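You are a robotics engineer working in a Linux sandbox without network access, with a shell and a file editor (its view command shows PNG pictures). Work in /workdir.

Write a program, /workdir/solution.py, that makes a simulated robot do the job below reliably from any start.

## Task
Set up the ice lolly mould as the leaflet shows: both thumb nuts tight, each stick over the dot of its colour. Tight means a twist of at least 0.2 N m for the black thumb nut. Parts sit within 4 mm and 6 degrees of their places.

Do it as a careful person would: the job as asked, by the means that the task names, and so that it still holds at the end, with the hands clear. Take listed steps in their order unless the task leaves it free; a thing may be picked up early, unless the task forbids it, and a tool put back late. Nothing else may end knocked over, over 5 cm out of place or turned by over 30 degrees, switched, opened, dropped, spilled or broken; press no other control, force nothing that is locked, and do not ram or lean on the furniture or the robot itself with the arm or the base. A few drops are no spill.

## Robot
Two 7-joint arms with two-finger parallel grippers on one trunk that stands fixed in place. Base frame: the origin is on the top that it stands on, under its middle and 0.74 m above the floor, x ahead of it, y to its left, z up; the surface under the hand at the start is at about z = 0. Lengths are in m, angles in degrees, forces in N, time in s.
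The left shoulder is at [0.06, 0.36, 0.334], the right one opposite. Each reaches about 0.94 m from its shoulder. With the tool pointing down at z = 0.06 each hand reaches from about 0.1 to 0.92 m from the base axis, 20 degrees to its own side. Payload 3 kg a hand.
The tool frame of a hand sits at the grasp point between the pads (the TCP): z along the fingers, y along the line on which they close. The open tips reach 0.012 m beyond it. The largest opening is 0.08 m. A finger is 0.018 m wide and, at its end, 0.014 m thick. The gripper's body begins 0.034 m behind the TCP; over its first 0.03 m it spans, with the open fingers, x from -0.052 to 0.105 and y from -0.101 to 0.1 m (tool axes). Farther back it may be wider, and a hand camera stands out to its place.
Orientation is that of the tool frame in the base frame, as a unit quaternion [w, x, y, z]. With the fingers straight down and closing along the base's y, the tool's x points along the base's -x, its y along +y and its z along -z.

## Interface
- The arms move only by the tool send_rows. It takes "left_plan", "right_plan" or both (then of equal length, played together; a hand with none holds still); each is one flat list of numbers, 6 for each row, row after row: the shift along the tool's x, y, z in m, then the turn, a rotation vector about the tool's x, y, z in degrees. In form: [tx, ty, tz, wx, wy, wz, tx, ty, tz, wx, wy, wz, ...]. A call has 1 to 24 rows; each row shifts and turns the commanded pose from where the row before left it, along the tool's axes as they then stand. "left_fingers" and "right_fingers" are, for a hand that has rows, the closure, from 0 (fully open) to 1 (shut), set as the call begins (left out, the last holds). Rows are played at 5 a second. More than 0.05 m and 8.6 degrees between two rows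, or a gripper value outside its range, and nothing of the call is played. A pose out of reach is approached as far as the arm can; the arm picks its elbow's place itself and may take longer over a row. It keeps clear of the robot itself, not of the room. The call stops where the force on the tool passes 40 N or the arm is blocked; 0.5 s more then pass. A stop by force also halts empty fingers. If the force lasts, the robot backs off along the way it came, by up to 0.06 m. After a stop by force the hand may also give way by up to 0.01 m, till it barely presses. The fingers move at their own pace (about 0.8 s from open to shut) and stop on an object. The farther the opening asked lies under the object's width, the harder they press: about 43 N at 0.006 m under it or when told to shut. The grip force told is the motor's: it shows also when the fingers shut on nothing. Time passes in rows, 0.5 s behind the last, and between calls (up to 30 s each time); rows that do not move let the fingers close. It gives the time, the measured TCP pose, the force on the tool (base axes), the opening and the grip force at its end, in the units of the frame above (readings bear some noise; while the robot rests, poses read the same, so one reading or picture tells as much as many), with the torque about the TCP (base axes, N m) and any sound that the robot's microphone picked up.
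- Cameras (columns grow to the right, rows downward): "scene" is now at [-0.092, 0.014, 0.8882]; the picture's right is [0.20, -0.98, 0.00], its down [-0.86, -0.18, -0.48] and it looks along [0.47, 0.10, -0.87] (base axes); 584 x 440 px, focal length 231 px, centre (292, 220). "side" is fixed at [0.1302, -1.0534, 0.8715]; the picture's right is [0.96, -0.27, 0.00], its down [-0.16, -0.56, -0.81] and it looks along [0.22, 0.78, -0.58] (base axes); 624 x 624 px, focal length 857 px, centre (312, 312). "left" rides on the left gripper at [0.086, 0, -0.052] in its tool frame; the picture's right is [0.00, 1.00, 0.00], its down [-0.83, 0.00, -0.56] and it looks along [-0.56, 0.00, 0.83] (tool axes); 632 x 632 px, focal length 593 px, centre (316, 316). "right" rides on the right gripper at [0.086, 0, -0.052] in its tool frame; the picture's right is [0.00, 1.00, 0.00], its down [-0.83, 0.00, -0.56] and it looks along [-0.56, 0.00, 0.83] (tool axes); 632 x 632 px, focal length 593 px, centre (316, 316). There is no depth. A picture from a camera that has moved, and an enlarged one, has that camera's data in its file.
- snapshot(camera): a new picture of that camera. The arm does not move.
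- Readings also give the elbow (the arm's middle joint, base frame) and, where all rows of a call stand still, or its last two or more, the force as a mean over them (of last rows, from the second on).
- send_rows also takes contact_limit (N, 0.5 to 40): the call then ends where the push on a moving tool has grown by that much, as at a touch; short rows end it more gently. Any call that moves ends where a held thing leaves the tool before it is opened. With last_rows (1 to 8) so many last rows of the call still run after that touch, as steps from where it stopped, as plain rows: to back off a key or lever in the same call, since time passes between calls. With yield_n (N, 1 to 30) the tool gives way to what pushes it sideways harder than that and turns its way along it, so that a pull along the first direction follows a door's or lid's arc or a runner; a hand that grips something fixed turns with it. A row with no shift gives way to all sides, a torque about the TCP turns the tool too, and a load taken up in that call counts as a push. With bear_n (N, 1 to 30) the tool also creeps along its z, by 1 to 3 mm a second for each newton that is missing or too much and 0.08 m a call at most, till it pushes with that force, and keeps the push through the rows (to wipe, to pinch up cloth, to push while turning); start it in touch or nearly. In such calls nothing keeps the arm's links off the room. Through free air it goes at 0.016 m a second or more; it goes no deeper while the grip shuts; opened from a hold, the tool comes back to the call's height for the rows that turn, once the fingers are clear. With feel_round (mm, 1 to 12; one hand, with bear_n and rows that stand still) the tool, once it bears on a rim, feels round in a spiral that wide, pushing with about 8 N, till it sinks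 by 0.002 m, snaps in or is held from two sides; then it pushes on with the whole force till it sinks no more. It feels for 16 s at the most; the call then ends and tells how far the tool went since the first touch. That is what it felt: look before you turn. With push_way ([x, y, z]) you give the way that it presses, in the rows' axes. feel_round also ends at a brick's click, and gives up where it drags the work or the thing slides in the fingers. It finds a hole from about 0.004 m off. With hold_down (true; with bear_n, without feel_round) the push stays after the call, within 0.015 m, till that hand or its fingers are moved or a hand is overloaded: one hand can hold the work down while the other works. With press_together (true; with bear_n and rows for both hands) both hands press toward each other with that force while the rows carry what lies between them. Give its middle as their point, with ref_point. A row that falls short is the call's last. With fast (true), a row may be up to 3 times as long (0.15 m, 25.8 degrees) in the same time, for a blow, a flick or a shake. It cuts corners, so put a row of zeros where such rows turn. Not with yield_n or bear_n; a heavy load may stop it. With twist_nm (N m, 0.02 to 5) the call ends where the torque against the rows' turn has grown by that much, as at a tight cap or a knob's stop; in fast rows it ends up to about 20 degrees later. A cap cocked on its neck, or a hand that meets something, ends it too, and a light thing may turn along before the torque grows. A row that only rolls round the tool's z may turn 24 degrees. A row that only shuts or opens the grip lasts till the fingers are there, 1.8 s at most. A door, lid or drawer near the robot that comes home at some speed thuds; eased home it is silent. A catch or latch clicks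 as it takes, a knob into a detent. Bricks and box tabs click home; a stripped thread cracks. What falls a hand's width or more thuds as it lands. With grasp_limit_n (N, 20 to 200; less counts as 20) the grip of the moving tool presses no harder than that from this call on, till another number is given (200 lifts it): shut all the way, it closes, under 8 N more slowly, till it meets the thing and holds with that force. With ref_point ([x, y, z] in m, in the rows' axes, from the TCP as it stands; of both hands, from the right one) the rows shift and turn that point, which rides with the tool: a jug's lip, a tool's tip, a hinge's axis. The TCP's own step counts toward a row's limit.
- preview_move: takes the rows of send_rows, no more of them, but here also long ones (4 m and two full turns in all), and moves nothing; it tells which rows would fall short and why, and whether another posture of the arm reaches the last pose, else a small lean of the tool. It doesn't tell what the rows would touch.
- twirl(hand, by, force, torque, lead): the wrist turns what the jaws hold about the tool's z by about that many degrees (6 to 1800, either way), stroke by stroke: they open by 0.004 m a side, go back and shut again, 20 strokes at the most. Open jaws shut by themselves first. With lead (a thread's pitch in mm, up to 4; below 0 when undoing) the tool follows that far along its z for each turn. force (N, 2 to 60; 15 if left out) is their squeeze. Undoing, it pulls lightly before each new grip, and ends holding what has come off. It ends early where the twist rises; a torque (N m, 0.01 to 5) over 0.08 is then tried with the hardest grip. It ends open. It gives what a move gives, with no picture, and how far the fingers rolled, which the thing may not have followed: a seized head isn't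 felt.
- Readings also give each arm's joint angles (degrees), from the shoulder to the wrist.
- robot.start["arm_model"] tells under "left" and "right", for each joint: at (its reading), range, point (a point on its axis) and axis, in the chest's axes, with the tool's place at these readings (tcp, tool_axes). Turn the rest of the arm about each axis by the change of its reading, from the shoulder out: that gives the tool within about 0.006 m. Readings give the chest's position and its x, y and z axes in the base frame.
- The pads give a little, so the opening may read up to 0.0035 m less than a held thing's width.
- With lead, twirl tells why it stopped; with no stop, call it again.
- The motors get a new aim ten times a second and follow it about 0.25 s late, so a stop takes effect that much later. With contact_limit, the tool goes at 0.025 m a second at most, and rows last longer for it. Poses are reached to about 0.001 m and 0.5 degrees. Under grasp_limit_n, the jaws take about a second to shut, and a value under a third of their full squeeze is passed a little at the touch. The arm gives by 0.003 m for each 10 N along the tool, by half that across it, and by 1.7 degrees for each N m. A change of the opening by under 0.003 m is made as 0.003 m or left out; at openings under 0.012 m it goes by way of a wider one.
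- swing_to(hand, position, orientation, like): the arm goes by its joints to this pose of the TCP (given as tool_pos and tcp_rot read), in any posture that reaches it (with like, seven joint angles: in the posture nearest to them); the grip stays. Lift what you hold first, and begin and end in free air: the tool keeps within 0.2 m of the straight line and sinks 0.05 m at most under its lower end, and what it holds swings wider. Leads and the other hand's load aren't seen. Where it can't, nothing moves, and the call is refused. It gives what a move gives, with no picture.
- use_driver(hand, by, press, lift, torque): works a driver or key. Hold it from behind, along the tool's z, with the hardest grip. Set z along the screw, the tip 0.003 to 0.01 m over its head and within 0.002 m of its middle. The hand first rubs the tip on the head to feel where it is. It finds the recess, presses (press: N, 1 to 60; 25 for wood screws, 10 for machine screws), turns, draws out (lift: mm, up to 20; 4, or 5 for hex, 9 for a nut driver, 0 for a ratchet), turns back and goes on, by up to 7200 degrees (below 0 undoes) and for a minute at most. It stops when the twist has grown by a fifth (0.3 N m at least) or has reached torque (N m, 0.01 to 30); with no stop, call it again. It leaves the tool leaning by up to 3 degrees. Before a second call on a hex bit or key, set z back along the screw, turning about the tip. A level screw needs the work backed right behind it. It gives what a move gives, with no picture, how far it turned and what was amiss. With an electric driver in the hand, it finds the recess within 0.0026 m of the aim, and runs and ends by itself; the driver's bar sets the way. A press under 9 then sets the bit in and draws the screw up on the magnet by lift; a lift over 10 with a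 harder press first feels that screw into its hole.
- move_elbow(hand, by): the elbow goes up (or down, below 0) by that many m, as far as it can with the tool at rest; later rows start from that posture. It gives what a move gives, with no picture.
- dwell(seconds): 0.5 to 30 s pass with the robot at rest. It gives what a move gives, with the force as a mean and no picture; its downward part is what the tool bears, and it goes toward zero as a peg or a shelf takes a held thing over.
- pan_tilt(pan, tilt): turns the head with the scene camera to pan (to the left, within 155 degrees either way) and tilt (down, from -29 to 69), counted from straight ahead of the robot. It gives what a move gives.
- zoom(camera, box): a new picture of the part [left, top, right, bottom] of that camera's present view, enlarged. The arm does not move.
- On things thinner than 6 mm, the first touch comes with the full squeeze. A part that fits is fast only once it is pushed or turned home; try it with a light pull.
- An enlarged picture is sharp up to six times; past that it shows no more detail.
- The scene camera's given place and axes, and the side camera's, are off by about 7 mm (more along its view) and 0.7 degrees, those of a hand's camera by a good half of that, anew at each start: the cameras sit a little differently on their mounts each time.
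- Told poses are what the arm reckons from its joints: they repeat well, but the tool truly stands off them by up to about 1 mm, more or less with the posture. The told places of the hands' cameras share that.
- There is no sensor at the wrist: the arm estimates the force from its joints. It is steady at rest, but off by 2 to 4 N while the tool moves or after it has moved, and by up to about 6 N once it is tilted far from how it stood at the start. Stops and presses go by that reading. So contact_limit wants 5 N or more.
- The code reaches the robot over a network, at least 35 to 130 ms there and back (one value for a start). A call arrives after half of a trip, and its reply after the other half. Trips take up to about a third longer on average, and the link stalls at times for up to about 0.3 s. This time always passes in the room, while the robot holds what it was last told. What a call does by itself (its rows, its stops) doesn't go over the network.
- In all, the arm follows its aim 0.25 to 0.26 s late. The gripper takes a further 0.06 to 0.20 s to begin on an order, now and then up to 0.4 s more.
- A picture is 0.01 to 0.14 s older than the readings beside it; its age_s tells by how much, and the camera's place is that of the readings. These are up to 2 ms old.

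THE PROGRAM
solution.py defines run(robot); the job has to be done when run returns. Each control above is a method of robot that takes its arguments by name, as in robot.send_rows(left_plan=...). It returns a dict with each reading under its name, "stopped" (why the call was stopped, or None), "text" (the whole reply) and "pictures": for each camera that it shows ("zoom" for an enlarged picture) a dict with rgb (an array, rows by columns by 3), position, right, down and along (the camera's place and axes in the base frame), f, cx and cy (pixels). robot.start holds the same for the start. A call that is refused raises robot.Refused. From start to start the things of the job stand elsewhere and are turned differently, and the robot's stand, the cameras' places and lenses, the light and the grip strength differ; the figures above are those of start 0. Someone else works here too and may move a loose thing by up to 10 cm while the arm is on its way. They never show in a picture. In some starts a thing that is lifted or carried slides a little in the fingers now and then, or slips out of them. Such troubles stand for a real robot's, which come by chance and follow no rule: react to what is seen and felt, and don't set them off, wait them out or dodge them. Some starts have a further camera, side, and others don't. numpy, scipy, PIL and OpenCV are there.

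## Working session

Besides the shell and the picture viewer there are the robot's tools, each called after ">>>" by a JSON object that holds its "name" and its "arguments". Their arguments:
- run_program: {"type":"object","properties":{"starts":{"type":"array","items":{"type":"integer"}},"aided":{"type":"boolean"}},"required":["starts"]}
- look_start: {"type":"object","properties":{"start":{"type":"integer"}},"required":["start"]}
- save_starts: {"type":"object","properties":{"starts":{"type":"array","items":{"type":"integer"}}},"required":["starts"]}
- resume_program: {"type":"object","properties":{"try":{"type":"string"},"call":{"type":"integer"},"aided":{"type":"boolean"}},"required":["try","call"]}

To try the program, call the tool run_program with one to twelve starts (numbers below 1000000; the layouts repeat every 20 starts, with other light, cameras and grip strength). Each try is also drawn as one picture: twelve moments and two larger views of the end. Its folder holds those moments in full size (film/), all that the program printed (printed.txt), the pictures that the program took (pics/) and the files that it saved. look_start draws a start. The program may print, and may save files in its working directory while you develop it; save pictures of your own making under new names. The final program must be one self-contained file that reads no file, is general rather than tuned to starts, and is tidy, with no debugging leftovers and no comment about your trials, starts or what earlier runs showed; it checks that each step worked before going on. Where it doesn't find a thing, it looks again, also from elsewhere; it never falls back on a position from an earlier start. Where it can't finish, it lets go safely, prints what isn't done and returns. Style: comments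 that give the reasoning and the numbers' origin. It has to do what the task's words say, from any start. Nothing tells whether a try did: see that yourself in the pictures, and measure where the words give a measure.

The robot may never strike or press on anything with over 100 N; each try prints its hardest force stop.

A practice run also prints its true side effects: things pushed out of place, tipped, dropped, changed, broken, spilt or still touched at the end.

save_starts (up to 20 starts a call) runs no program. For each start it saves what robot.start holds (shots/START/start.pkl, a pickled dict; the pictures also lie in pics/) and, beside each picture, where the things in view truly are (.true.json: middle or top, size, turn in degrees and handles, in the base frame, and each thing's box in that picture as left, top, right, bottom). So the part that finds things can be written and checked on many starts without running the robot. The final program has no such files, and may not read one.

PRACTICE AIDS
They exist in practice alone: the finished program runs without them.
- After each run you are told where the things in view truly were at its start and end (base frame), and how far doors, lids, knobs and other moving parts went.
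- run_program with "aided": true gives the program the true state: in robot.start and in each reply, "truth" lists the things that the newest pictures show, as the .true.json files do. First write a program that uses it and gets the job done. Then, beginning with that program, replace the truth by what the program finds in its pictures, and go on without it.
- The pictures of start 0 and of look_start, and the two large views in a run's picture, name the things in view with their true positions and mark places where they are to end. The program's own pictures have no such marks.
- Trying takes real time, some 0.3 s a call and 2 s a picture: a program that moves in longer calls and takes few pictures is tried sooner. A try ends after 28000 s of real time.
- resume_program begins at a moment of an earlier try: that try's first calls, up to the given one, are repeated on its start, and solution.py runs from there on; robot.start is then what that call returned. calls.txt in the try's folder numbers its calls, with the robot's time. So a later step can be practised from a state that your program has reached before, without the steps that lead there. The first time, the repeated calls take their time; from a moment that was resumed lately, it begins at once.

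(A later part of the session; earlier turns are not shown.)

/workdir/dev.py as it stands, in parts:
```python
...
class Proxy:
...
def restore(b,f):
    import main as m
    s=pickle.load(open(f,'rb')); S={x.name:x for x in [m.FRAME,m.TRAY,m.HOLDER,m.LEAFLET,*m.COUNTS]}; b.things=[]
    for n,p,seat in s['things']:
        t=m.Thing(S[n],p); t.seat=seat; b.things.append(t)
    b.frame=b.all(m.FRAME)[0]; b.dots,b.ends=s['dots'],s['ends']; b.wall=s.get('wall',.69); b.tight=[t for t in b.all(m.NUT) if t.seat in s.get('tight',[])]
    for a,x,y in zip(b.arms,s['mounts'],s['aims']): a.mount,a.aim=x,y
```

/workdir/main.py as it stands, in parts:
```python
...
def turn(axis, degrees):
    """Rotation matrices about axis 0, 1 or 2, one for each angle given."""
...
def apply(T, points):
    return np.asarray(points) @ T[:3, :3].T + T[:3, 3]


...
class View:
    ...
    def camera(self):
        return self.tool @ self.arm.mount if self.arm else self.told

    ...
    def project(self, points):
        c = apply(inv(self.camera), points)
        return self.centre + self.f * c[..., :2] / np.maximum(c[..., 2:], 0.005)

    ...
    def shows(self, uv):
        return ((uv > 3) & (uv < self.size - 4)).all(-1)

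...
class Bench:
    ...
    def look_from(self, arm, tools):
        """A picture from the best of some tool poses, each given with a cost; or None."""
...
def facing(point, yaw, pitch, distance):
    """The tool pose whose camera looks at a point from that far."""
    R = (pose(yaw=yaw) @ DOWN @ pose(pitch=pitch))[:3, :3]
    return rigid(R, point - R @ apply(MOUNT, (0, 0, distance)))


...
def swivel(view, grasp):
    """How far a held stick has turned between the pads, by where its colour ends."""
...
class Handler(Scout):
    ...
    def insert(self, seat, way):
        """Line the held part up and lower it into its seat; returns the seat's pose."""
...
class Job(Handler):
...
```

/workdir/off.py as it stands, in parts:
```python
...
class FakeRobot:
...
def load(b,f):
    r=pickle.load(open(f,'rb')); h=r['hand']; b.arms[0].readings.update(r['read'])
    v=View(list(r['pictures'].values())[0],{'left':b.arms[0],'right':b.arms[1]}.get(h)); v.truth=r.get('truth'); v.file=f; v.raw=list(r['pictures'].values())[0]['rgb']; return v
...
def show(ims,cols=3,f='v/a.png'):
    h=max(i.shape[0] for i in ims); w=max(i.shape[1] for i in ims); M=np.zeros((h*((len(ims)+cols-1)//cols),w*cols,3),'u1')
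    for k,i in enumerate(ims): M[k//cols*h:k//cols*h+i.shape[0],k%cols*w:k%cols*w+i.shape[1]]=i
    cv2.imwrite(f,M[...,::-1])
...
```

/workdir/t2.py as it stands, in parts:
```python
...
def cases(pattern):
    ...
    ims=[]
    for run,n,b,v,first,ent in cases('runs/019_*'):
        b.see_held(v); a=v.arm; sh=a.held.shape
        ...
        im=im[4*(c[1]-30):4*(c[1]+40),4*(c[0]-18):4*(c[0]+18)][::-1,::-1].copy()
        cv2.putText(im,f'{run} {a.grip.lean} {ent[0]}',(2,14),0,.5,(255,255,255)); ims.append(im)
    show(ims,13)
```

```bash
cd /workdir && export OMP_NUM_THREADS=1 && cat > t1.py <<'EOF'
from t2 import *
rows=[]
for run,n,b,v,first,ent in cases('runs/019_*'):
    a=v.arm; shape=v.held; grasp=a.grasp; view=v
    angles=np.arange(-20,20,0.1)
    corner = np.copysign(0.00475, apply(grasp, MOUNT[:3, 3])[1]) * (view.arm.grip.width < 0.008)
    ends = apply(inv(grasp), [(0, corner, -shape.depth), (0, corner, 0.001 - shape.depth)])
    tips, inner = view.project(apply(view.tool, ends @ turn(1, -angles))).swapaxes(0, 1)
    t0=tips[200]
    im=v.raw[max(0,int(t0[1])-70):int(t0[1])+70,int(t0[0])-14:int(t0[0])+14]
    im=cv2.resize(im,None,fx=3,fy=3,interpolation=cv2.INTER_CUBIC)[::-1,::-1].copy()
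    sw=swivel(v,grasp)
    cv2.putText(im,f'{run} {a.grip.lean}',(2,14),0,.45,(255,255,255));cv2.putText(im,f'{sw:.1f}',(2,30),0,.45,(255,255,255)); rows.append(im)
    print(run,n,shape.key,a.grip.lean,round(sw,1),'px/deg',round(norm(tips[210]-tips[200]),1),ent)
show(rows,14)
EOF
python3 t1.py
```

```text
21 442 pink 10 -0.8 px/deg 5.1 True 8.1
21 466 pink 30 -0.2 px/deg 5.2 True 7.2
21 493 yellow 10 -0.8 px/deg 5.1 True 7.9
21 523 yellow 25 5.8 px/deg 5.2 True 8.5
21 560 green 20 -0.2 px/deg 5.1 True 7.5
21 587 green 25 -0.4 px/deg 5.2 True 7.8
25 411 pink 0 -1.8 px/deg 4.7 True 8.0
25 435 pink 0 -1.8 px/deg 4.7 True 7.0
25 463 yellow 0 -1.2 px/deg 4.7 True 7.9
25 488 yellow 0 -1.2 px/deg 4.7 True 7.7
25 514 green 0 -1.8 px/deg 4.7 False 3.3
25 595 green -10 -0.8 px/deg 4.7 False 1.7
25 603 green -10 -0.6 px/deg 4.7 False 2.2
25 614 green -10 -0.4 px/deg 4.7 False 2.9
25 648 green -10 0.6 px/deg 4.7 False 3.9
26 459 pink 0 -1.4 px/deg 5.0 True 7.7
26 486 pink 0 -1.6 px/deg 5.0 True 8.2
26 513 yellow 0 -1.0 px/deg 5.0 True 7.9
26 543 yellow 0 -1.2 px/deg 5.0 True 8.7
26 577 green 0 -1.4 px/deg 5.0 True 8.9
26 624 green 10 -1.4 px/deg 5.0 True 7.7
27 405 pink 0 -1.6 px/deg 5.0 True 7.5
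27 434 pink 0 -1.6 px/deg 4.9 True 7.9
27 464 yellow 0 -1.0 px/deg 5.0 True 7.7
27 494 yellow 0 -1.2 px/deg 5.0 False 4.5
27 521 green 0 -1.2 px/deg 4.9 False 2.6
27 529 green 0 -1.8 px/deg 4.9 True 7.7
27 561 green 0 -2.0 px/deg 5.0 True 7.4
31 653 pink 0 -1.2 px/deg 4.7 True 8.1
31 681 pink 10 -1.0 px/deg 4.8 True 7.1
31 706 yellow 0 -0.6 px/deg 4.7 True 8.4
31 755 yellow 0 -1.2 px/deg 4.7 True 8.2
31 831 green 0 -1.8 px/deg 4.7 True 8.3
31 925 green 20 -0.8 px/deg 4.9 False 2.2
31 939 green 20 -0.8 px/deg 4.9 False 2.9
31 950 green 20 -0.8 px/deg 4.9 False 3.4
```

View /workdir/v/a.png

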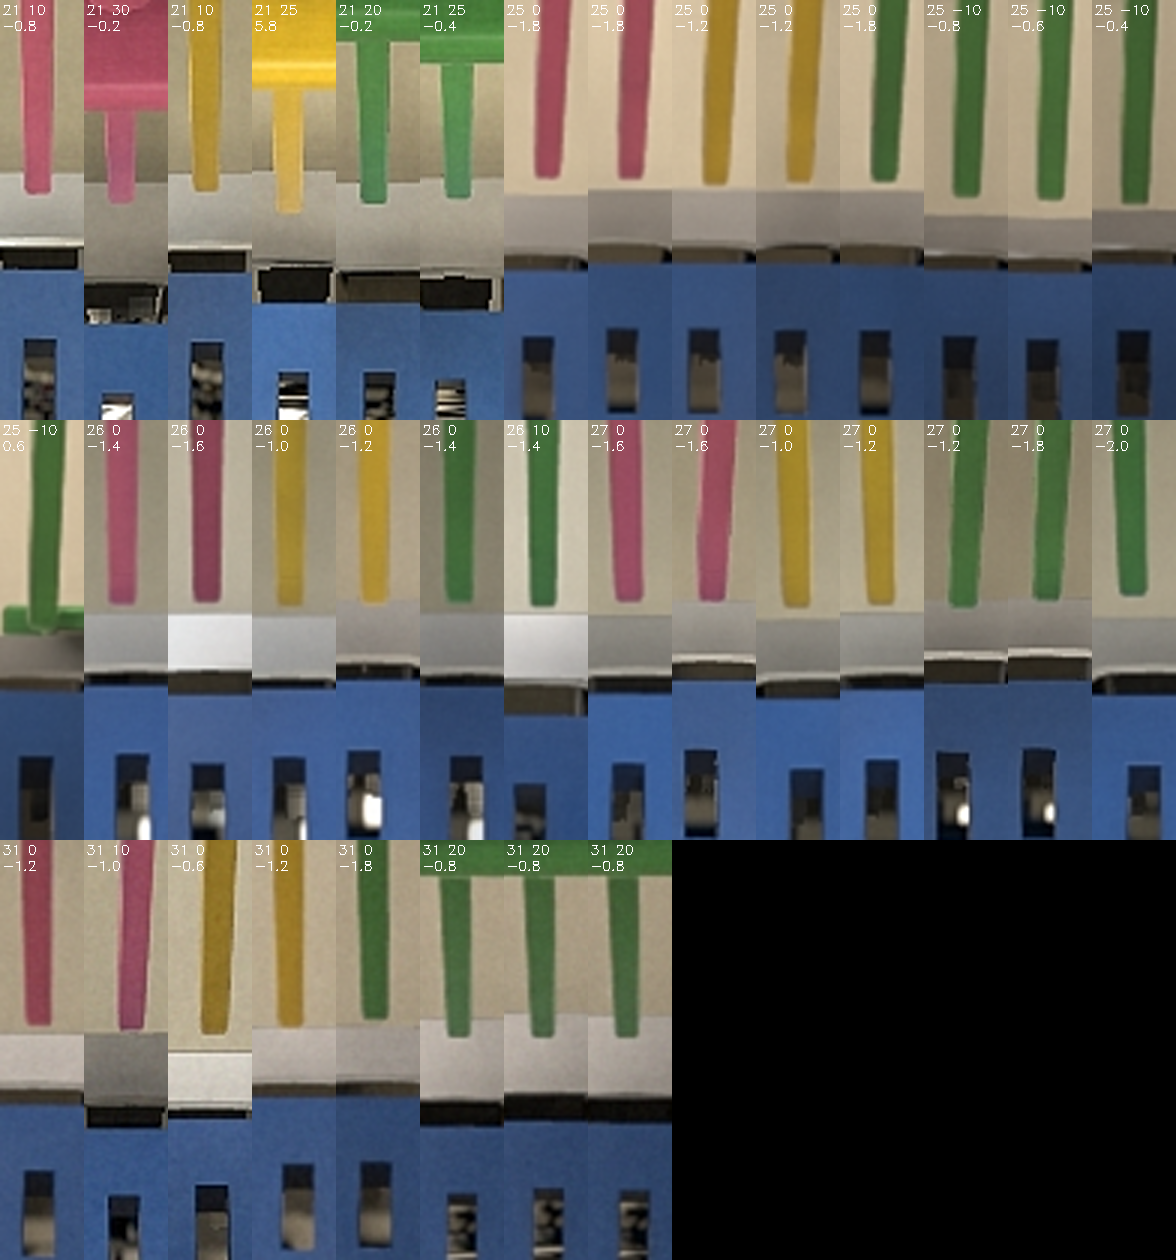

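```bash
cd /workdir && export OMP_NUM_THREADS=1 && ls runs/*/*fallen* | head -50; grep -h FALLEN runs/01[78]*/log.txt | head -20; ls runs/006_start7 | head -50
```

```text
runs/017_start17/snap0180_fallen.pkl
runs/017_start17/snap0183_fallen.pkl
runs/017_start17/snap0186_fallen.pkl
FALLEN {'name': 'lolly mould cup', 'centre': [0.171, 0.469, 0.021], 'size': [0.029, 0.051, 0.082], 'yaw': -179.0, 'tilt': 75, 'foot_top_z': [-0.007, 0.048]}
calls.txt
film
film.png
pics
printed.txt
snap001_scene.pkl
snap002_survey.pkl
snap003_survey.pkl
snap004_survey.pkl
snap005_frame.pkl
snap006_frame.pkl
snap007_frame.pkl
snap008_frame.pkl
snap009_frame.pkl
snap010_frame.pkl
snap011_framec.pkl
snap012_framec.pkl
snap013_framec.pkl
snap014_framec.pkl
snap015_framec.pkl
snap016_framec.pkl
snap017_nut.pkl
snap018_nut.pkl
snap019_nut.pkl
snap020_cup.pkl
snap021_cup.pkl
snap022_survey.pkl
snap023_survey.pkl
snap024_survey.pkl
snap025_frame.pkl
snap026_frame.pkl
snap027_frame.pkl
snap028_frame.pkl
snap029_frame.pkl
snap030_frame.pkl
snap031_framec.pkl
snap032_framec.pkl
snap033_framec.pkl
snap034_framec.pkl
snap035_framec.pkl
snap036_framec.pkl
snap037_stick.pkl
snap038_stick.pkl
snap039_stick.pkl
snap040_stick.pkl
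snap041_stick.pkl
snap042_bar.pkl
snap043_bar.pkl
snap044_tray.pkl
snap045_tray.pkl
```

```bash
cd /workdir && export OMP_NUM_THREADS=1 && cat > t1.py <<'EOF'
from off import *
ims=[]
for run in ['runs/019_start25','runs/019_start31']:
    b=Job(FakeRobot(run)); dev.restore(b,sorted(glob.glob(run+'/state*'))[-1])
    L=[]
    for f in sorted(glob.glob(run+'/snap*')):
        n=int(f.split('snap')[1][:4])
        if n<(520 if '25' in run else 850): continue
        v=load(b,f)
        for t in v.truth or []:
            if 'green' in t['name'] and t.get('tilt',0)>60:
                c=np.array(t['centre']); d=norm(v.camera[:3,3]-c); uv=v.project(c)
                if v.shows(uv): L.append((d,f,uv,v))
    L.sort(key=lambda e:e[0])
    for d,f,uv,v in L[:4]:
        print(d,f)
        r=int(0.065/d*v.f); im=cv2.getRectSubPix(v.raw,(2*r,2*r),tuple(uv.tolist())); ims.append(cv2.resize(im,(400,400),interpolation=cv2.INTER_CUBIC))
show(ims,4)
EOF
python3 t1.py
```

```text
Traceback (most recent call last):
  File "/workdir/t1.py", line 18, in <module>
    show(ims,4)
    ~~~~^^^^^^^
  File "/workdir/off.py", line 23, in show
    h=max(i.shape[0] for i in ims); w=max(i.shape[1] for i in ims); M=np.zeros((h*((len(ims)+cols-1)//cols),w*cols,3),'u1')
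ValueError: max() iterable argument is empty
```

View /workdir/v/a.png

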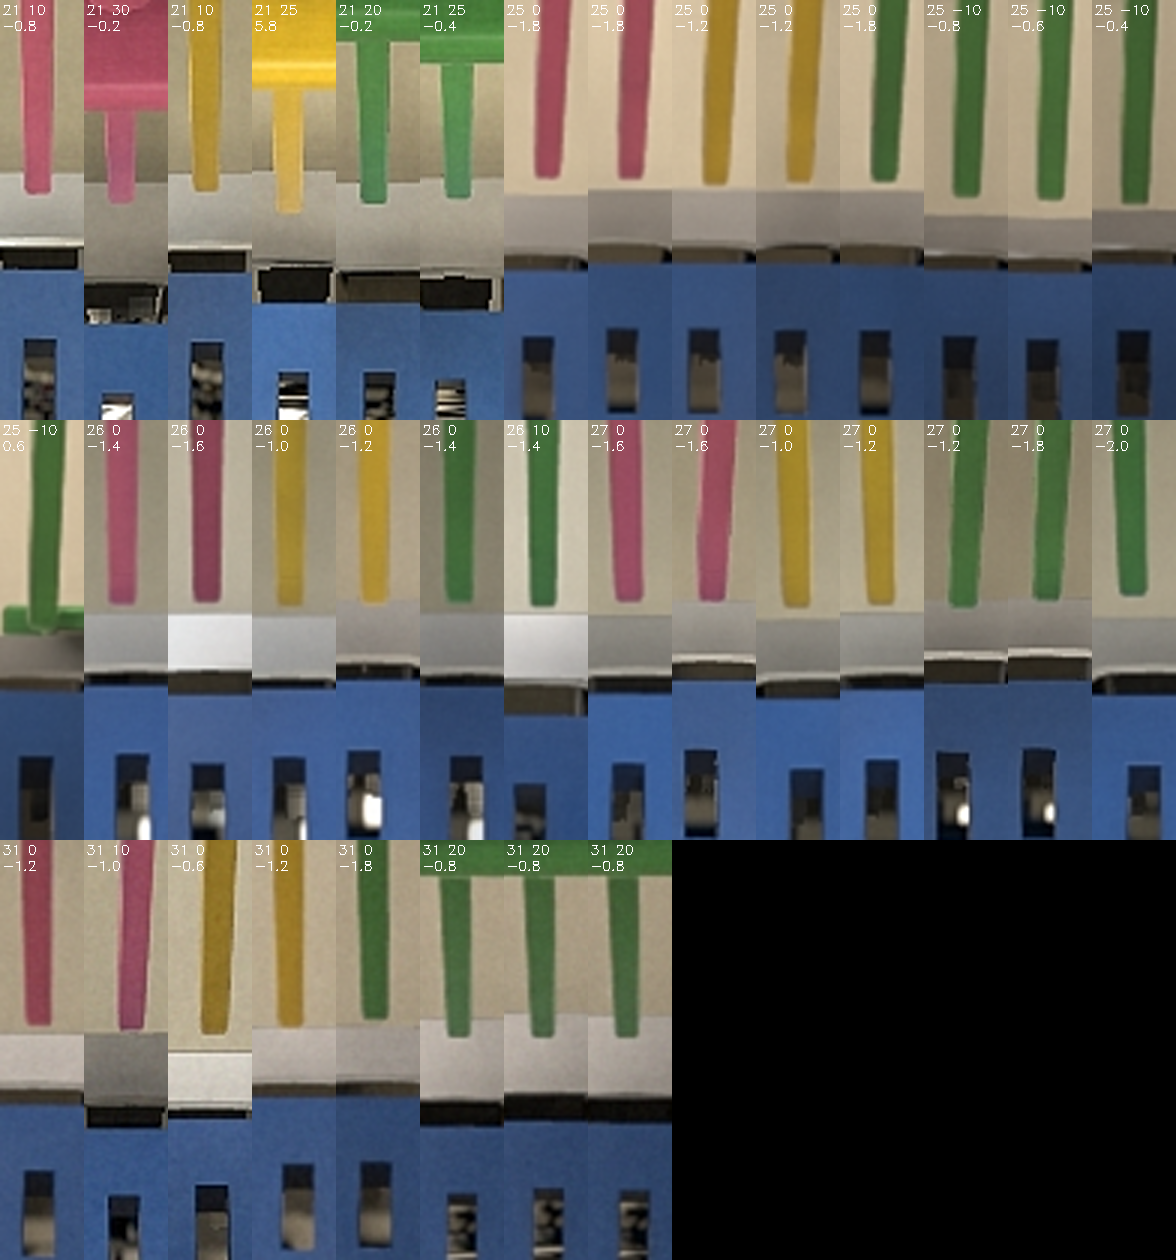

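```bash
cd /workdir && export OMP_NUM_THREADS=1 && cat > t1.py <<'EOF'
from off import *
for run in ['runs/019_start25','runs/019_start31']:
    seen=set()
    for f in sorted(glob.glob(run+'/snap*')):
        n=int(f.split('snap')[1][:4])
        if n<(510 if '25' in run else 850): continue
        r=pickle.load(open(f,'rb'))
        for t in r['truth'] or []:
            if 'green' in t['name']:
                k=str({a:b for a,b in t.items() if a not in('box',)})[:170]
                if k not in seen: print(f[-28:],k)
                seen.add(k)
EOF
python3 t1.py | head -40
```

```text
(no output)
```

```bash
cd /workdir && export OMP_NUM_THREADS=1 && python3 -c "
import pickle,glob
f=sorted(glob.glob('runs/019_start25/snap*'))
print(len(f),f[-30:])
r=pickle.load(open(f[-3],'rb'));print(r['truth'])
"; grep -E '^(PLAN|DETOUR|TROUBLE|see|held)' runs/019_start25/log.txt | tail -30
```

```text
150 ['runs/019_start25/snap0641_review.pkl', 'runs/019_start25/snap0644_review.pkl', 'runs/019_start25/snap0648_stick.pkl', 'runs/019_start25/snap0651_stick.pkl', 'runs/019_start25/snap0654_stick.pkl', 'runs/019_start25/snap0661_stick.pkl', 'runs/019_start25/snap0666_review.pkl', 'runs/019_start25/snap0669_review.pkl', 'runs/019_start25/snap0672_review.pkl', 'runs/019_start25/snap0677_review.pkl', 'runs/019_start25/snap0680_review.pkl', 'runs/019_start25/snap0683_review.pkl', 'runs/019_start25/snap0688_review.pkl', 'runs/019_start25/snap0691_review.pkl', 'runs/019_start25/snap0694_review.pkl', 'runs/019_start25/snap0699_review.pkl', 'runs/019_start25/snap0702_review.pkl', 'runs/019_start25/snap0705_review.pkl', 'runs/019_start25/snap0710_review.pkl', 'runs/019_start25/snap0713_review.pkl', 'runs/019_start25/snap0716_review.pkl', 'runs/019_start25/snap0721_review.pkl', 'runs/019_start25/snap0724_review.pkl',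 'runs/019_start25/snap0727_review.pkl', 'runs/019_start25/snap0732_review.pkl', 'runs/019_start25/snap0735_review.pkl', 'runs/019_start25/snap0738_review.pkl', 'runs/019_start25/snap0743_review.pkl', 'runs/019_start25/snap0746_review.pkl', 'runs/019_start25/snap0749_review.pkl']
[{'name': 'lolly mould frame', 'centre': [0.201, 0.148, 0.056], 'size': [0.28, 0.12, 0.111], 'yaw': -172.0, 'tilt': 0, 'foot_top_z': [0.0, 0.111]}, {'name': 'lolly mould cup', 'centre': [0.146, 0.141, 0.05], 'size': [0.029, 0.051, 0.082], 'yaw': -172.0, 'tilt': 0, 'foot_top_z': [0.009, 0.091]}, {'name': 'lolly stick', 'centre': [0.183, 0.146, 0.09], 'size': [0.011, 0.024, 0.102], 'yaw': 8.0, 'tilt': 0, 'foot_top_z': [0.039, 0.141]}, {'name': 'lolly mould cup', 'centre': [0.289, 0.159, 0.05], 'size': [0.029, 0.051, 0.082], 'yaw': -172.0, 'tilt': 0, 'foot_top_z': [0.009, 0.091]}, {'name': 'lolly stick', 'centre': [0.112, 0.137, 0.09], 'size': [0.011, 0.024, 0.102], 'yaw': 8.0, 'tilt': 0, 'foot_top_z': [0.039, 0.141]}, {'name': 'lolly mould cup', 'centre': [0.218, 0.15, 0.05], 'size': [0.029, 0.051, 0.082], 'yaw': -172.0, 'tilt': 0, 'foot_top_z': [0.009, 0.091]}, {'name': 'lolly stick', 'centre': [0.19, 0.21, 0.047], 'size': [0.011, 0.024, 0.102], 'yaw': -174.0, 'tilt': 148, 'foot_top_z': [-0.003, 0.097]}, {'name': 'lolly mould cup', 'centre': [0.111, 0.135, 0.05], 'size': [0.029, 0.051, 0.082], 'yaw': 8.0, 'tilt': 0, 'foot_top_z': [0.009, 0.091]}, {'name': 'lolly stick', 'centre': [0.29, 0.159, 0.09], 'size': [0.011, 0.024, 0.102], 'yaw': 8.0, 'tilt': 0, 'foot_top_z': [0.039, 0.141]}, {'name': 'lolly mould cup', 'centre': [0.182, 0.146, 0.05], 'size': [0.029, 0.051, 0.082], 'yaw': 8.0, 'tilt': 0, 'foot_top_z': [0.009, 0.091]}, {'name': 'lolly stick', 'centre': [0.264, 0.219, 0.008], 'size': [0.011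, 0.024, 0.102], 'yaw': -178.0, 'tilt': 95, 'foot_top_z': [-0.002, 0.018]}, {'name': 'lolly mould cup', 'centre': [0.254, 0.155, 0.05], 'size': [0.029, 0.051, 0.082], 'yaw': -172.0, 'tilt': 0, 'foot_top_z': [0.009, 0.091]}, {'name': 'lolly stick', 'centre': [0.254, 0.155, 0.09], 'size': [0.011, 0.024, 0.102], 'yaw': 8.0, 'tilt': 0, 'foot_top_z': [0.039, 0.141]}, {'name': 'stick guide bar', 'centre': [0.201, 0.148, 0.095], 'size': [0.28, 0.03, 0.008], 'yaw': 8.0, 'tilt': 0, 'foot_top_z': [0.091, 0.099]}, {'name': 'black thumb nut', 'centre': [0.076, 0.131, 0.107], 'size': [0.027, 0.027, 0.015], 'yaw': 149.0, 'tilt': 0, 'foot_top_z': [0.099, 0.114]}, {'name': 'black thumb nut', 'centre': [0.325, 0.165, 0.107], 'size': [0.027, 0.027, 0.015], 'yaw': -75.0, 'tilt': 0, 'foot_top_z': [0.099, 0.114]}]
see pink stick (311.4 -90.1 106.6 y-89.8 t2.8) (312.2 -90.3 105.9 y-89.9 t2.7) 0.98 True
held pink stick [-0.2 -0.3  0.3] [ 0.1 -1.9  0.7] 0.97
PLAN yellow stick right 0.0 0.0 0 0 4 (0.0 0.0 -20.0 y90.0 t0.0) (311.3 -27.3 107.1 y-88.8 t0.5)
see yellow stick (311.3 -27.3 107.1 y-88.8 t0.5) (310.2 -30.2 106.6 y-89.5 t2.9) 0.93 True
see yellow stick (310.2 -30.2 106.6 y-89.5 t2.9) (311.0 -30.3 106.2 y-89.5 t2.7) 0.96 True
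held yellow stick [ 1.2 -0.2 -0.6] [ 0.1 -2.   0.3] 0.98
PLAN yellow stick right 0.1 0.7 0 0 0 (0.0 0.0 -20.0 y90.0 t0.0) (391.5 -25.6 107.1 y-89.4 t0.8)
see yellow stick (391.5 -25.6 107.1 y-89.4 t0.8) (390.2 -28.7 106.4 y-90.0 t2.9) 0.95 True
see yellow stick (390.2 -28.7 106.4 y-90.0 t2.9) (391.0 -28.8 106.0 y-89.8 t2.7) 0.98 True
held yellow stick [ 0.9 -0.3 -0.7] [ 0.1 -1.8  0.4] 0.99
PLAN green stick right 0.0 0.0 0 0 3 (0.0 0.0 -20.0 y90.0 t0.0) (393.7 -145.8 107.1 y-89.0 t1.8)
see green stick (393.7 -145.8 107.1 y-89.0 t1.8) (392.2 -148.8 106.5 y-91.0 t3.5) 0.78 True
see green stick (392.2 -148.8 106.5 y-91.0 t3.5) (394.7 -148.4 104.7 y-89.8 t3.0) 0.87 True
held green stick [-0.3 -0.3  1. ] [ 0.3 -2.2  1.8] 0.93
TROUBLE the green stick is not to be seen in its place
TROUBLE no loose green stick was found
PLAN green stick right 1.2 0.8 -10 0 1 (0.0 0.0 -20.0 y-90.0 t0.0) (313.8 -147.2 107.1 y-89.0 t1.4)
see green stick (313.8 -147.2 107.1 y-89.0 t1.4) (314.7 -149.6 106.5 y-84.2 t3.4) 0.79 True
see green stick (314.7 -149.6 106.5 y-84.2 t3.4) (313.6 -149.7 105.8 y-84.4 t2.9) 0.75 True
held green stick [-0.8 -0.3  1.4] [ 0.5 -1.2  1.6] 0.89
held green stick [-0.8 -0.   0.9] [0.1 0.4 0.6] 0.88
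held green stick [-0.4 -0.   0.5] [-0.   0.3 -0.1] 0.89
TROUBLE the green stick does not go in
PLAN green stick right 0 1.0 -10 0 3 (0.0 0.0 -20.0 y-90.0 t0.0) (396.9 -120.1 529.8 y88.5 t44.0)
held green stick [-0.6 -0.1  0.5] [0.1 0.9 0.6] 0.79
TROUBLE the green stick is not to be seen in its place
TROUBLE no loose green stick was found
TROUBLE no loose green stick was found
TROUBLE no loose green stick was found
TROUBLE no loose green stick was found
```

```bash
cd /workdir && export OMP_NUM_THREADS=1 && cat > t1.py <<'EOF'
from off import *
ims=[]
for run in ['runs/019_start25','runs/019_start31']:
    b=Job(FakeRobot(run)); dev.restore(b,sorted(glob.glob(run+'/state*'))[-1])
    L=[]
    for f in sorted(glob.glob(run+'/snap*')):
        n=int(f.split('snap')[1][:4])
        if n<(520 if '25' in run else 850): continue
        v=load(b,f)
        for t in v.truth or []:
            if 'lolly stick'==t['name'] and t.get('tilt',0)>60:
                c=np.array(t['centre']); d=norm(v.camera[:3,3]-c); uv=v.project(c)
                if v.shows(uv): L.append((d,f,uv,v))
    L.sort(key=lambda e:e[0])
    for d,f,uv,v in L[:6]:
        print(d,f)
        r=int(0.065/d*v.f); im=cv2.getRectSubPix(v.raw,(2*r,2*r),tuple(uv.tolist())); ims.append(cv2.resize(im,(360,360),interpolation=cv2.INTER_CUBIC))
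show(ims,4)
EOF
python3 t1.py
```

```text
0.25920450532015055 runs/019_start25/snap0651_stick.pkl
0.26056795517313086 runs/019_start25/snap0654_stick.pkl
0.2707209427294421 runs/019_start25/snap0598_stick.pkl
0.2712411769898789 runs/019_start25/snap0617_stick.pkl
0.27169626828126914 runs/019_start25/snap0606_stick.pkl
0.27170769070716705 runs/019_start25/snap0609_stick.pkl
0.41692678579632086 runs/019_start31/snap0963_stick.pkl
0.634691841637109 runs/019_start31/snap1013_review.pkl
0.6546806237676138 runs/019_start31/snap0996_review.pkl
0.6599122744563175 runs/019_start31/snap1035_review.pkl
0.6601415716691503 runs/019_start31/snap0974_review.pkl
0.6669759086549918 runs/019_start31/snap1002_review.pkl
```

View /workdir/v/a.png

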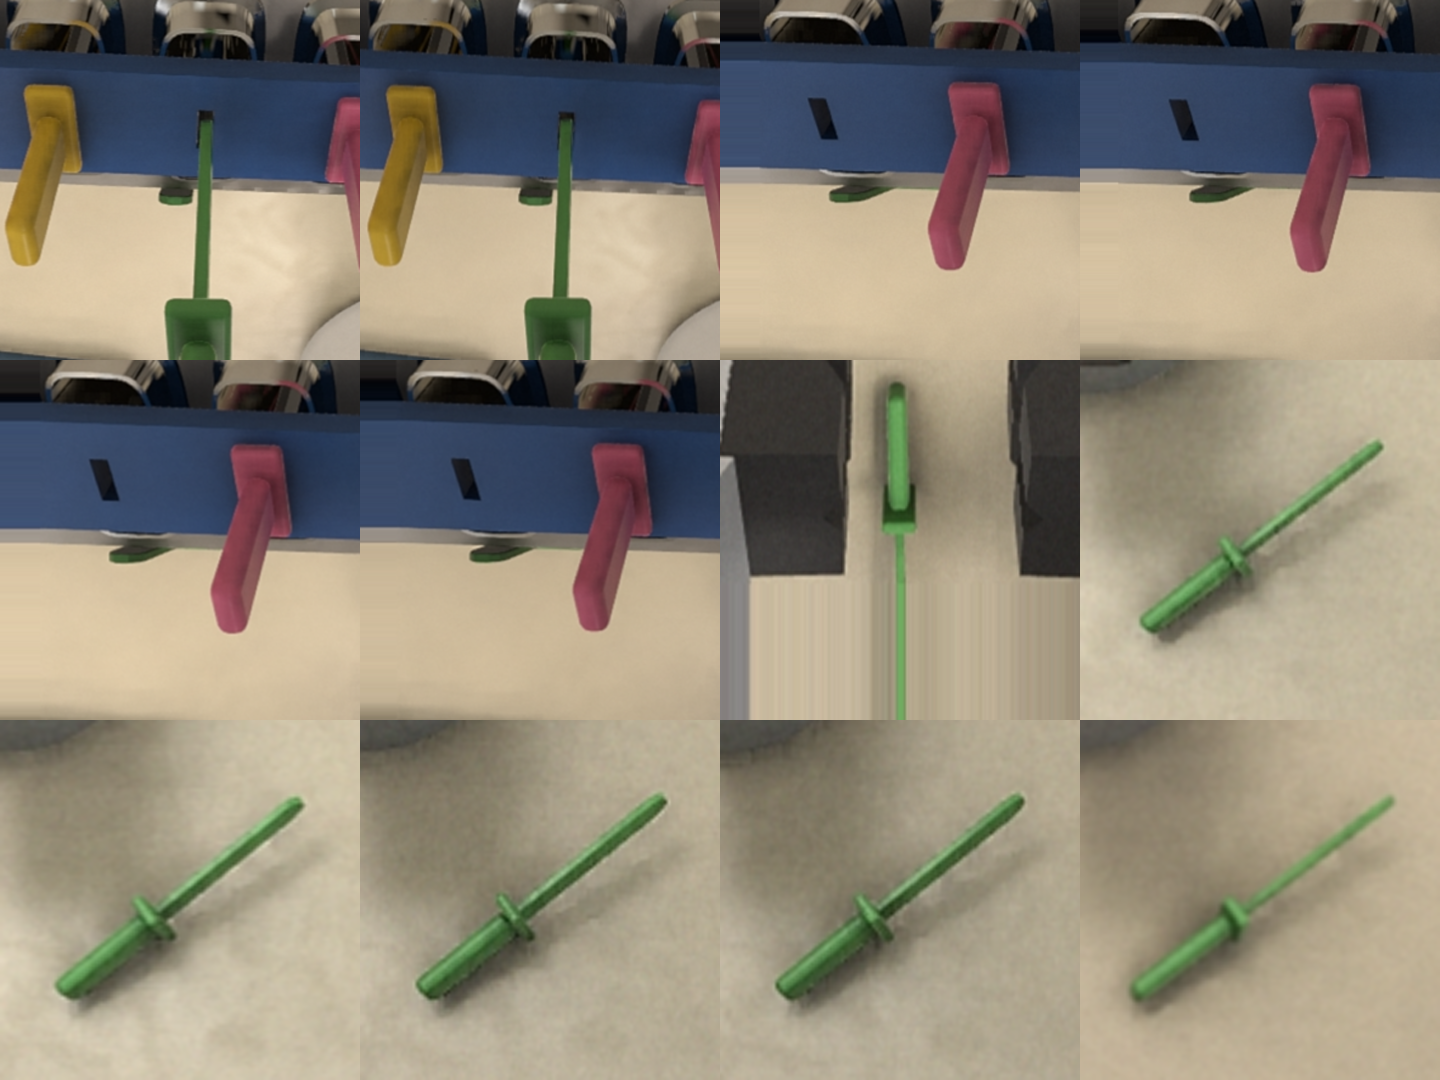

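```bash
cd /workdir && export OMP_NUM_THREADS=1; ls runs/019_start31/state*; W=170 ./ln 019_start31 955 1015; sed -n '970,976p' runs/019_start31/calls.txt | cut -c1-150; python3 -c "
import pickle
r=pickle.load(open('runs/019_start31/snap0996_review.pkl','rb'));print([t for t in r['truth'] if t['tilt']>10])"
```

```text
runs/019_start31/state0055.pkl
runs/019_start31/state0079.pkl
runs/019_start31/state0106.pkl
runs/019_start31/state0135.pkl
runs/019_start31/state0161.pkl
runs/019_start31/state0182.pkl
runs/019_start31/state0195.pkl
runs/019_start31/state0221.pkl
runs/019_start31/state0258.pkl
runs/019_start31/state0282.pkl
runs/019_start31/state0312.pkl
runs/019_start31/state0334.pkl
runs/019_start31/state0375.pkl
runs/019_start31/state0398.pkl
runs/019_start31/state0431.pkl
runs/019_start31/state0483.pkl
runs/019_start31/state0540.pkl
runs/019_start31/state0567.pkl
runs/019_start31/state0595.pkl
runs/019_start31/state0637.pkl
runs/019_start31/state0663.pkl
runs/019_start31/state0691.pkl
runs/019_start31/state0719.pkl
runs/019_start31/state0741.pkl
runs/019_start31/state0777.pkl
runs/019_start31/state0794.pkl
runs/019_start31/state0816.pkl
runs/019_start31/state0841.pkl
runs/019_start31/state0871.pkl
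runs/019_start31/state0888.pkl
runs/019_start31/state0910.pkl
runs/019_start31/state0985.pkl
runs/019_start31/state1002.pkl
runs/019_start31/state1024.pkl
runs/019_start31/state1046.pkl
#955 1889.0 rows r  p[0.2226 -0.1213 0.1996] F[1.7 1.4 -0.3] g0.006/27.2 q[81 -26 -15 164 -32 60 -35]
base guide bar (267.9 -91.6 99.0 y34.2 t0.0) (267.9 -91.6 99.0 y34.2 t0.1) 0.85
miss [0.21 0.39 0.09]
#957 1890.8 rows r {'contact_limit': 6} p[0.2227 -0.1211 0.1933] F[0.8 1.0 2.4] g0.006/27.0 q[81 -25 -15 165 -32 59 -34] !! stopped in row 6 (right hand)
entry False 3.4
#958 1891.8 rows r {'contact_limit': 6} p[0.2228 -0.1211 0.1933] F[-0.4 0.2 3.0] g0.006/27.0 q[81 -25 -15 165 -32 59 -35] !! stopped in row 2 (right hand)
lowered (0.4 -0.2 57.6 y-0.0 t0.3)
#959 1892.7 rows r {'lim': 200 'fingers': 0.812} p[0.2227 -0.1211 0.1932] F[-0.1 0.2 1.6] g0.015/0.0 q[81 -25 -15 165 -32 59 -34] !! heard: thud
#960 1893.8 rows r  p[0.2227 -0.1216 0.2231] F[-0.2 0.0 -0.2] g0.015/0.2 q[81 -30 -14 163 -31 65 -36]
#961 1894.6 rows r  p[0.2151 -0.11 0.2467] F[0.4 0.4 1.0] g0.015/0.0 q[82 -34 -15 162 -27 66 -40]
#962 1895.3 rows r  p[0.2149 -0.1107 0.2463] F[0.1 0.1 1.4] g0.015/0.1 q[82 -34 -15 162 -27 66 -40]
base guide bar (267.9 -91.6 99.0 y34.2 t0.0) (267.1 -91.5 97.7 y34.5 t0.0) 0.92
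sits green stick 0
TROUBLE the green stick is not to be seen in its place
#964 1898.0 swing_to r  p[0.4634 -0.3777 0.2801] F[-1.0 0.9 -1.4] g0.015/0.1 q[53 -23 -52 139 -19 70 -21]
#965 1900.0 swing_to r  p[0.2352 -0.8439 0.3177] F[-0.6 2.2 0.0] g0.015/0.0 q[29 -15 -94 116 -15 75 0]
#966 1904.1 swing_to l  p[0.3923 0.62 0.5283] F[0.6 -0.9 -0.7] g0.015/0.0 q[-26 -4 -2 94 -18 120 -33]
#967 1904.8 rows l  p[0.3924 0.62 0.5283] F[0.6 -0.9 -0.6] g0.015/0.0 q[-26 -4 -2 94 -18 120 -33]
#969 1906.6 swing_to l  p[0.3921 0.3695 0.5282] F[1.5 -1.9 -1.1] g0.015/0.1 q[-4 -16 2 105 0 125 -2]
#970 1907.3 rows l  p[0.3923 0.37 0.5281] F[1.6 -1.8 -1.0] g0.015/0.1 q[-4 -16 2 105 0 125 -2]
#972 1909.7 swing_to l  p[0.3922 0.121 0.5288] F[1.3 -0.7 -1.0] g0.015/0.0 q[21 -6 6 96 18 121 31]
#973 1911.2 rows l  p[0.3922 0.1199 0.5285] F[1.3 -0.6 -1.2] g0.015/0.0 q[21 -6 6 96 18 121 31]
#975 1914.2 swing_to l  p[0.4908 0.5195 0.461] F[1.4 -3.3 -0.6] g0.015/0.1 q[27 -10 -46 106 1 98 15]
#976 1916.3 swing_to l  p[0.2367 0.8437 0.3181] F[0.9 -1.5 -1.2] g0.015/0.1 q[30 -16 -95 116 -16 76 1]
#977 1920.5 swing_to r  p[0.3927 -0.6203 0.5283] F[-0.3 -0.9 0.3] g0.015/0.0 q[-24 -4 -5 94 -18 120 -33]
#978 1921.2 rows r  p[0.3927 -0.6202 0.5283] F[-0.4 -0.9 0.4] g0.015/0.1 q[-24 -4 -5 94 -18 120 -33]
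#980 1922.9 swing_to r  p[0.3926 -0.3695 0.5286] F[-0.1 0.4 0.8] g0.015/0.1 q[-3 -16 2 105 -1 125 -2]
#981 1923.7 rows r  p[0.3928 -0.37 0.5285] F[-0.2 0.4 0.8] g0.015/0.0 q[-4 -16 2 105 -1 125 -2]
#983 1925.4 swing_to r  p[0.3921 -0.1195 0.5284] F[-1.3 2.2 -0.8] g0.015/0.0 q[20 -6 6 96 17 121 31]
#984 1926.2 rows r  p[0.3922 -0.12 0.5284] F[-1.4 2.2 -0.7] g0.015/0.2 q[20 -6 6 96 17 121 31]
review frame (267.1 -91.5 0.0 y34.5 t0.0) (268.5 -92.5 -0.2 y34.4 t0.0) 0.972
STOCK leaflet(521.0 -51.0 0.0 y-3.0 t0.0) frame(268.5 -92.5 0.0 y34.4 t0.0) cup holder(345.1 230.0 20.2 y90.1 t0.0) tray(328.1 -416.3 21.0 y94.9 t0.0)
TROUBLE no loose green stick was found
#986 1937.5 swing_to r  p[0.4909 -0.5197 0.4618] F[-1.4 0.3 -1.3] g0.015/0.1 q[26 -11 -45 106 1 98 15]
#987 1939.6 swing_to r  p[0.2368 -0.8437 0.3178] F[1.3 0.9 1.0] g0.015/0.1 q[30 -16 -95 116 -16 76 1]
#988 1943.9 swing_to l  p[0.3628 0.6595 0.5288] F[2.7 -1.6 0.5] g0.015/0.0 q[-39 -5 4 95 -21 118 -39]
#989 1944.7 rows l  p[0.3624 0.66 0.5287] F[1.6 -1.9 0.2] g0.015/0.0 q[-39 -5 4 95 -21 118 -39]
#991 1946.4 swing_to l  p[0.3619 0.4097 0.5282] F[1.2 -0.8 -1.2] g0.015/0.2 q[-7 -21 1 110 -4 125 -8]
#992 1947.1 rows l  p[0.3621 0.4104 0.5281] F[1.5 -1.0 -1.2] g0.015/0.1 q[-7 -21 0 110 -4 125 -8]
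#994 1949.0 swing_to l  p[0.3621 0.1598 0.5285] F[0.4 0.0 -1.2] g0.015/0.1 q[22 -14 2 104 16 121 28]
#995 1949.7 rows l  p[0.3621 0.1597 0.5284] F[1.4 -1.8 -0.3] g0.015/0.0 q[22 -14 2 104 16 121 28]
#997 1952.0 swing_to l  p[0.4663 0.5271 0.4493] F[0.5 -1.2 -0.2] g0.015/0.1 q[26 -14 -47 110 0 98 14]
#998 1954.3 swing_to l  p[0.2361 0.844 0.3176] F[-1.7 -2.0 1.4] g0.015/0.0 q[30 -16 -94 116 -16 75 1]
#999 1956.6 swing_to r  p[0.5 -0.4935 0.4596] F[-0.6 1.7 -0.4] g0.015/0.1 q[28 -11 -45 107 3 97 19]
#1000 1958.8 swing_to r  p[0.3623 -0.0796 0.5288] F[0.2 1.0 1.9] g0.015/0.1 q[33 -7 -1 97 20 118 37]
#1001 1959.6 rows r  p[0.3621 -0.0795 0.5288] F[0.0 0.9 1.6] g0.015/0.1 q[33 -7 -1 98 20 118 38]
review frame (268.5 -92.5 0.0 y34.4 t0.0) (268.2 -92.3 0.3 y34.5 t0.0) 0.9792746113989638
STOCK leaflet(521.0 -51.0 0.0 y-3.0 t0.0) frame(268.2 -92.3 0.0 y34.5 t0.0) cup holder(344.4 230.2 20.9 y90.1 t0.0)
TROUBLE no loose green stick was found
#1003 1967.2 swing_to r  p[0.5015 -0.4944 0.4555] F[0.5 0.8 0.3] g0.015/0.2 q[29 -11 -46 107 3 96 18]
#1004 1969.3 swing_to r  p[0.2358 -0.8444 0.3182] F[-1.8 2.3 -1.2] g0.015/0.1 q[30 -16 -95 116 -16 76 0]
#1005 1972.7 swing_to l  p[0.3223 0.5694 0.5282] F[-0.1 0.7 -0.2] g0.015/0.0 q[-26 -20 -1 110 -18 120 -31]
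#1006 1973.4 rows l  p[0.3224 0.5696 0.5285] F[-0.7 0.7 -0.1] g0.015/0.1 q[-26 -19 -1 110 -18 120 -31]
#1008 1975.2 swing_to l  p[0.3216 0.3198 0.5288] F[1.7 -2.3 -0.1] g0.015/0.1 q[5 -28 0 116 4 126 7]
#1009 1975.9 rows l  p[0.3219 0.3202 0.5287] F[1.5 -2.0 0.3] g0.015/0.1 q[5 -28 0 116 4 126 7]
#1011 1977.9 swing_to l  p[0.3223 0.0696 0.5283] F[1.4 -1.0 -1.3] g0.015/0.1 q[42 -12 -6 103 21 116 42]
#1012 1978.7 rows l  p[0.322 0.07 0.5283] F[1.1 -1.2 -0.7] g0.015/0.0 q[42 -12 -6 103 21 116 42]
#1014 1981.5 swing_to l  p[0.4976 0.4732 0.4452] F[1.3 -0.7 0.7] g0.015/0.0 q[37 -14 -51 110 3 96 21]
#1015 1984.2 swing_to l  p[0.2364 0.844 0.3174] F[0.0 0.1 0.1] g0.015/0.1 q[30 -16 -94 116 -16 75 1]
970 1907.3 s send_rows
971 1907.4 s snapshot
972 1909.7 s swing_to
973 1911.2 s send_rows
974 1911.2 s snapshot
975 1914.2 s swing_to
976 1916.3 s swing_to
[{'name': 'lolly stick', 'centre': [0.104, 0.06, 0.014], 'size': [0.011, 0.024, 0.102], 'yaw': 36.0, 'tilt': 98, 'foot_top_z': [-0.005, 0.033]}]
```

```bash
cd /workdir && cat > solution.py <<'EOF'
import sys,traceback,os
os.environ['OMP_NUM_THREADS']='1'
sys.path.insert(0,'/workdir')
import main,dev
from main import *
def run(robot):
    robot=dev.Proxy(robot)
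    b=Job(robot); dev.restore(b,'/workdir/runs/019_start31/state0985.pkl')
    for a in b.arms: a.aim=a.tool
    p=np.array([.104,.06,.014]); robot.tag='tip'
    for arm in b.arms:
      for yaw in range(0,360,45):
        v=b.look_from(arm,[(0,facing(p,36+yaw,pitch,.28)) for pitch in (-15,0)])
        if v:
            u=v.project(p); r=130
            robot.zoom(camera=arm.side,box=[int(u[0]-r),int(u[1]-r),int(u[0]+r),int(u[1]+r)])
EOF
```

```text
(no output)
```

>>> {"name": "resume_program", "arguments": {"try": "019_start31", "call": 973, "aided": true}}

```text
start 31: the program ran to its end; ended at 1578 s after 67 calls; force stops 3, the hardest at 66 N; side effects: none; picture: runs/020_start31/film.png
truly, at the start (base frame, m): lolly mould frame middle [0.262, -0.105, 0.056], turned -149.0 degrees; lolly mould cup middle [0.094, 0.103, 0.041], turned 73.0 degrees; lolly stick middle [0.345, -0.382, 0.055], turned -85.0 degrees; lolly mould cup middle [0.146, 0.222, 0.041], turned -40.0 degrees; lolly stick middle [0.419, -0.315, 0.055], turned -85.0 degrees; lolly mould cup middle [0.377, 0.065, 0.041], turned 177.0 degrees; lolly stick middle [0.35, -0.441, 0.055], turned -85.0 degrees; lolly mould cup middle [0.548, 0.319, 0.041], turned 20.0 degrees; lolly stick middle [0.425, -0.375, 0.055], turned -85.0 degrees; lolly mould cup middle [0.237, 0.44, 0.041], turned -58.0 degrees; lolly stick middle [0.43, -0.435, 0.055], turned -85.0 degrees; lolly mould cup middle [0.382, 0.423, 0.041], turned 158.0 degrees; lolly stick middle [0.34, -0.322, 0.055], turned -85.0 degrees; stick guide bar middle [0.335, -0.506, 0.034], turned 5.0 degrees; black thumb nut middle [0.236, -0.344, 0.028], turned -85.0 degrees; black thumb nut middle [0.243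, -0.423, 0.028], turned -85.0 degrees
truly, at the end (base frame, m): lolly mould frame middle [0.352, -0.041, 0.056], turned -137.0 degrees; lolly mould cup middle [0.391, -0.004, 0.05], turned -137.0 degrees; lolly stick middle [0.273, -0.124, 0.117], turned 42.0 degrees; lolly mould cup middle [0.365, -0.029, 0.05], turned 42.0 degrees; lolly stick middle [0.288, -0.025, 0.05], turned 37.0 degrees; lolly mould cup middle [0.418, 0.02, 0.05], turned -137.0 degrees; lolly stick middle [0.157, 0.041, 0.006], turned 118.0 degrees; lolly mould cup middle [0.286, -0.101, 0.05], turned -137.0 degrees; lolly stick middle [0.249, 0.063, 0.006], turned 167.0 degrees; lolly mould cup middle [0.312, -0.077, 0.05], turned 43.0 degrees; lolly stick middle [0.241, -0.249, 0.006], turned 14.0 degrees; lolly mould cup middle [0.338, -0.053, 0.05], turned 43.0 degrees; lolly stick middle [0.058, -0.111, 0.006], turned -158.0 degrees; stick guide bar middle [0.352, -0.04, 0.095], turned 43.0 degrees; black thumb nut middle [0.166, -0.164, 0.008], turned -101.0 degrees; black thumb nut middle [0.444, 0.044, 0.107], turned -170.0 degrees
```

```bash
cd /workdir; grep -c . runs/020_start31/calls.txt; grep '!!' runs/020_start31/log.txt | cut -c1-250; grep -c zoom runs/020_start31/log.txt; head -3 runs/020_start31/log.txt | cut -c1-200; python3 -c "
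import pickle
r=pickle.load(open('runs/020_start31/start.pkl','rb'));print(r['time'],r['text'][-400:]);print([(t['name'],t['centre'],t['tilt']) for t in r.get('truth') or []])"; ./tr 019 | sed -n '/start31/,$p' | head -20
```

```text
1020
6
  #1 1528.3 (3) swing_to l  p[0.1459, 0.0025, 0.1934] F[0.1, -0.3, -0.2] g0.015/0.0 q[75, -17, 2, 161, 1, 37, -158]
  #2 1529.1 (3) send_rows l  p[0.146, 0.0026, 0.1932] F[0.6, -0.7, -0.3] g0.015/0.1 q[75, -17, 2, 161, 1, 37, -158]
  #3 snapshot {'camera': 'left'}
1523.1 0.27, 0.15, 0.09]
right_finger_gap: 0.015
right_finger_force: 0.1
right_joint angles: [29.9, -15.5, -94.7, 115.9, -15.5, 75.1, 0.3]
right_elbow: [0.022, -0.477, 0.6372]
left joints allow a turn about the tool's z of: [240.0, -90.0]
chest position: [-0.0, 0.0001, 0.3341]
chest axes: [[1.0, 0.0, 0.0], [0.0, 1.0, 0.0], [0.0, 0.0, 1.0]]
head pan, tilt: [-0.9, 63.6]
stops so far: 3, the hardest at 66 N
[('lolly mould frame', [0.352, -0.041, 0.056], 0), ('lolly mould cup', [0.391, -0.004, 0.05], 0), ('lolly stick', [0.273, -0.124, 0.117], 137), ('lolly mould cup', [0.365, -0.029, 0.05], 0), ('lolly stick', [0.288, -0.025, 0.05], 160), ('lolly mould cup', [0.418, 0.02, 0.05], 0), ('lolly stick', [0.157, 0.041, 0.006], 94), ('lolly mould cup', [0.286, -0.101, 0.05], 0), ('lolly stick', [0.249, 0.063, 0.006], 94), ('lolly mould cup', [0.312, -0.077, 0.05], 0), ('lolly stick', [0.241, -0.249, 0.006], 94), ('lolly mould cup', [0.338, -0.053, 0.05], 0), ('lolly stick', [0.058, -0.111, 0.006], 94), ('stick guide bar', [0.352, -0.04, 0.095], 0), ('black thumb nut', [0.166, -0.164, 0.008], 0), ('black thumb nut', [0.444, 0.044, 0.107], 0)]
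== runs/019_start31
1 #178 [PLAN cup right 2.4 0.1 0 0 4] the right arm has no clear way
1 #199 [PLAN cup right 1.5 2.2 -20 0 1] the cup is not where it was
1 #230 [PLAN cup right 5.1 2.2 -20 0 1] the right arm fell short: None
1 #290 [PLAN guide bar right 1.4 1.1 15 0 0] the fingers met something on the way to the guide bar
1 #312 [] no loose guide bar was found
1 #378 [PLAN thumb nut left 3.9 0.0 0 0 1] the left arm has no clear way
1 #467 [TIGHTEN left 3.3 150 [ 55.   6.  -3. 136.   1.  38. -36.]] the thumb nut did not get tight: it turns too hard, or the strokes slip, at about 0.29 N m
1 #545 [PLAN thumb nut left 2.3 0.0 0 0 0] the thumb nut is not where it was
1 #719 [PLAN yellow stick left 0.7 0.1 0 0 0] no loose yellow stick was found
1 #777 [PLAN yellow stick right 0.8 0.0 0 0 4] no loose green stick was found
1 #794 [] no loose green stick was found
1 #848 [PLAN green stick right 1.5 3.2 20 0 1] the green stick is not where it was
2 #871 [] no loose green stick was found
1 #963 [PLAN green stick right 1.5 3.2 20 0 1] the green stick is not to be seen in its place
4 #985 [] no loose green stick was found
```

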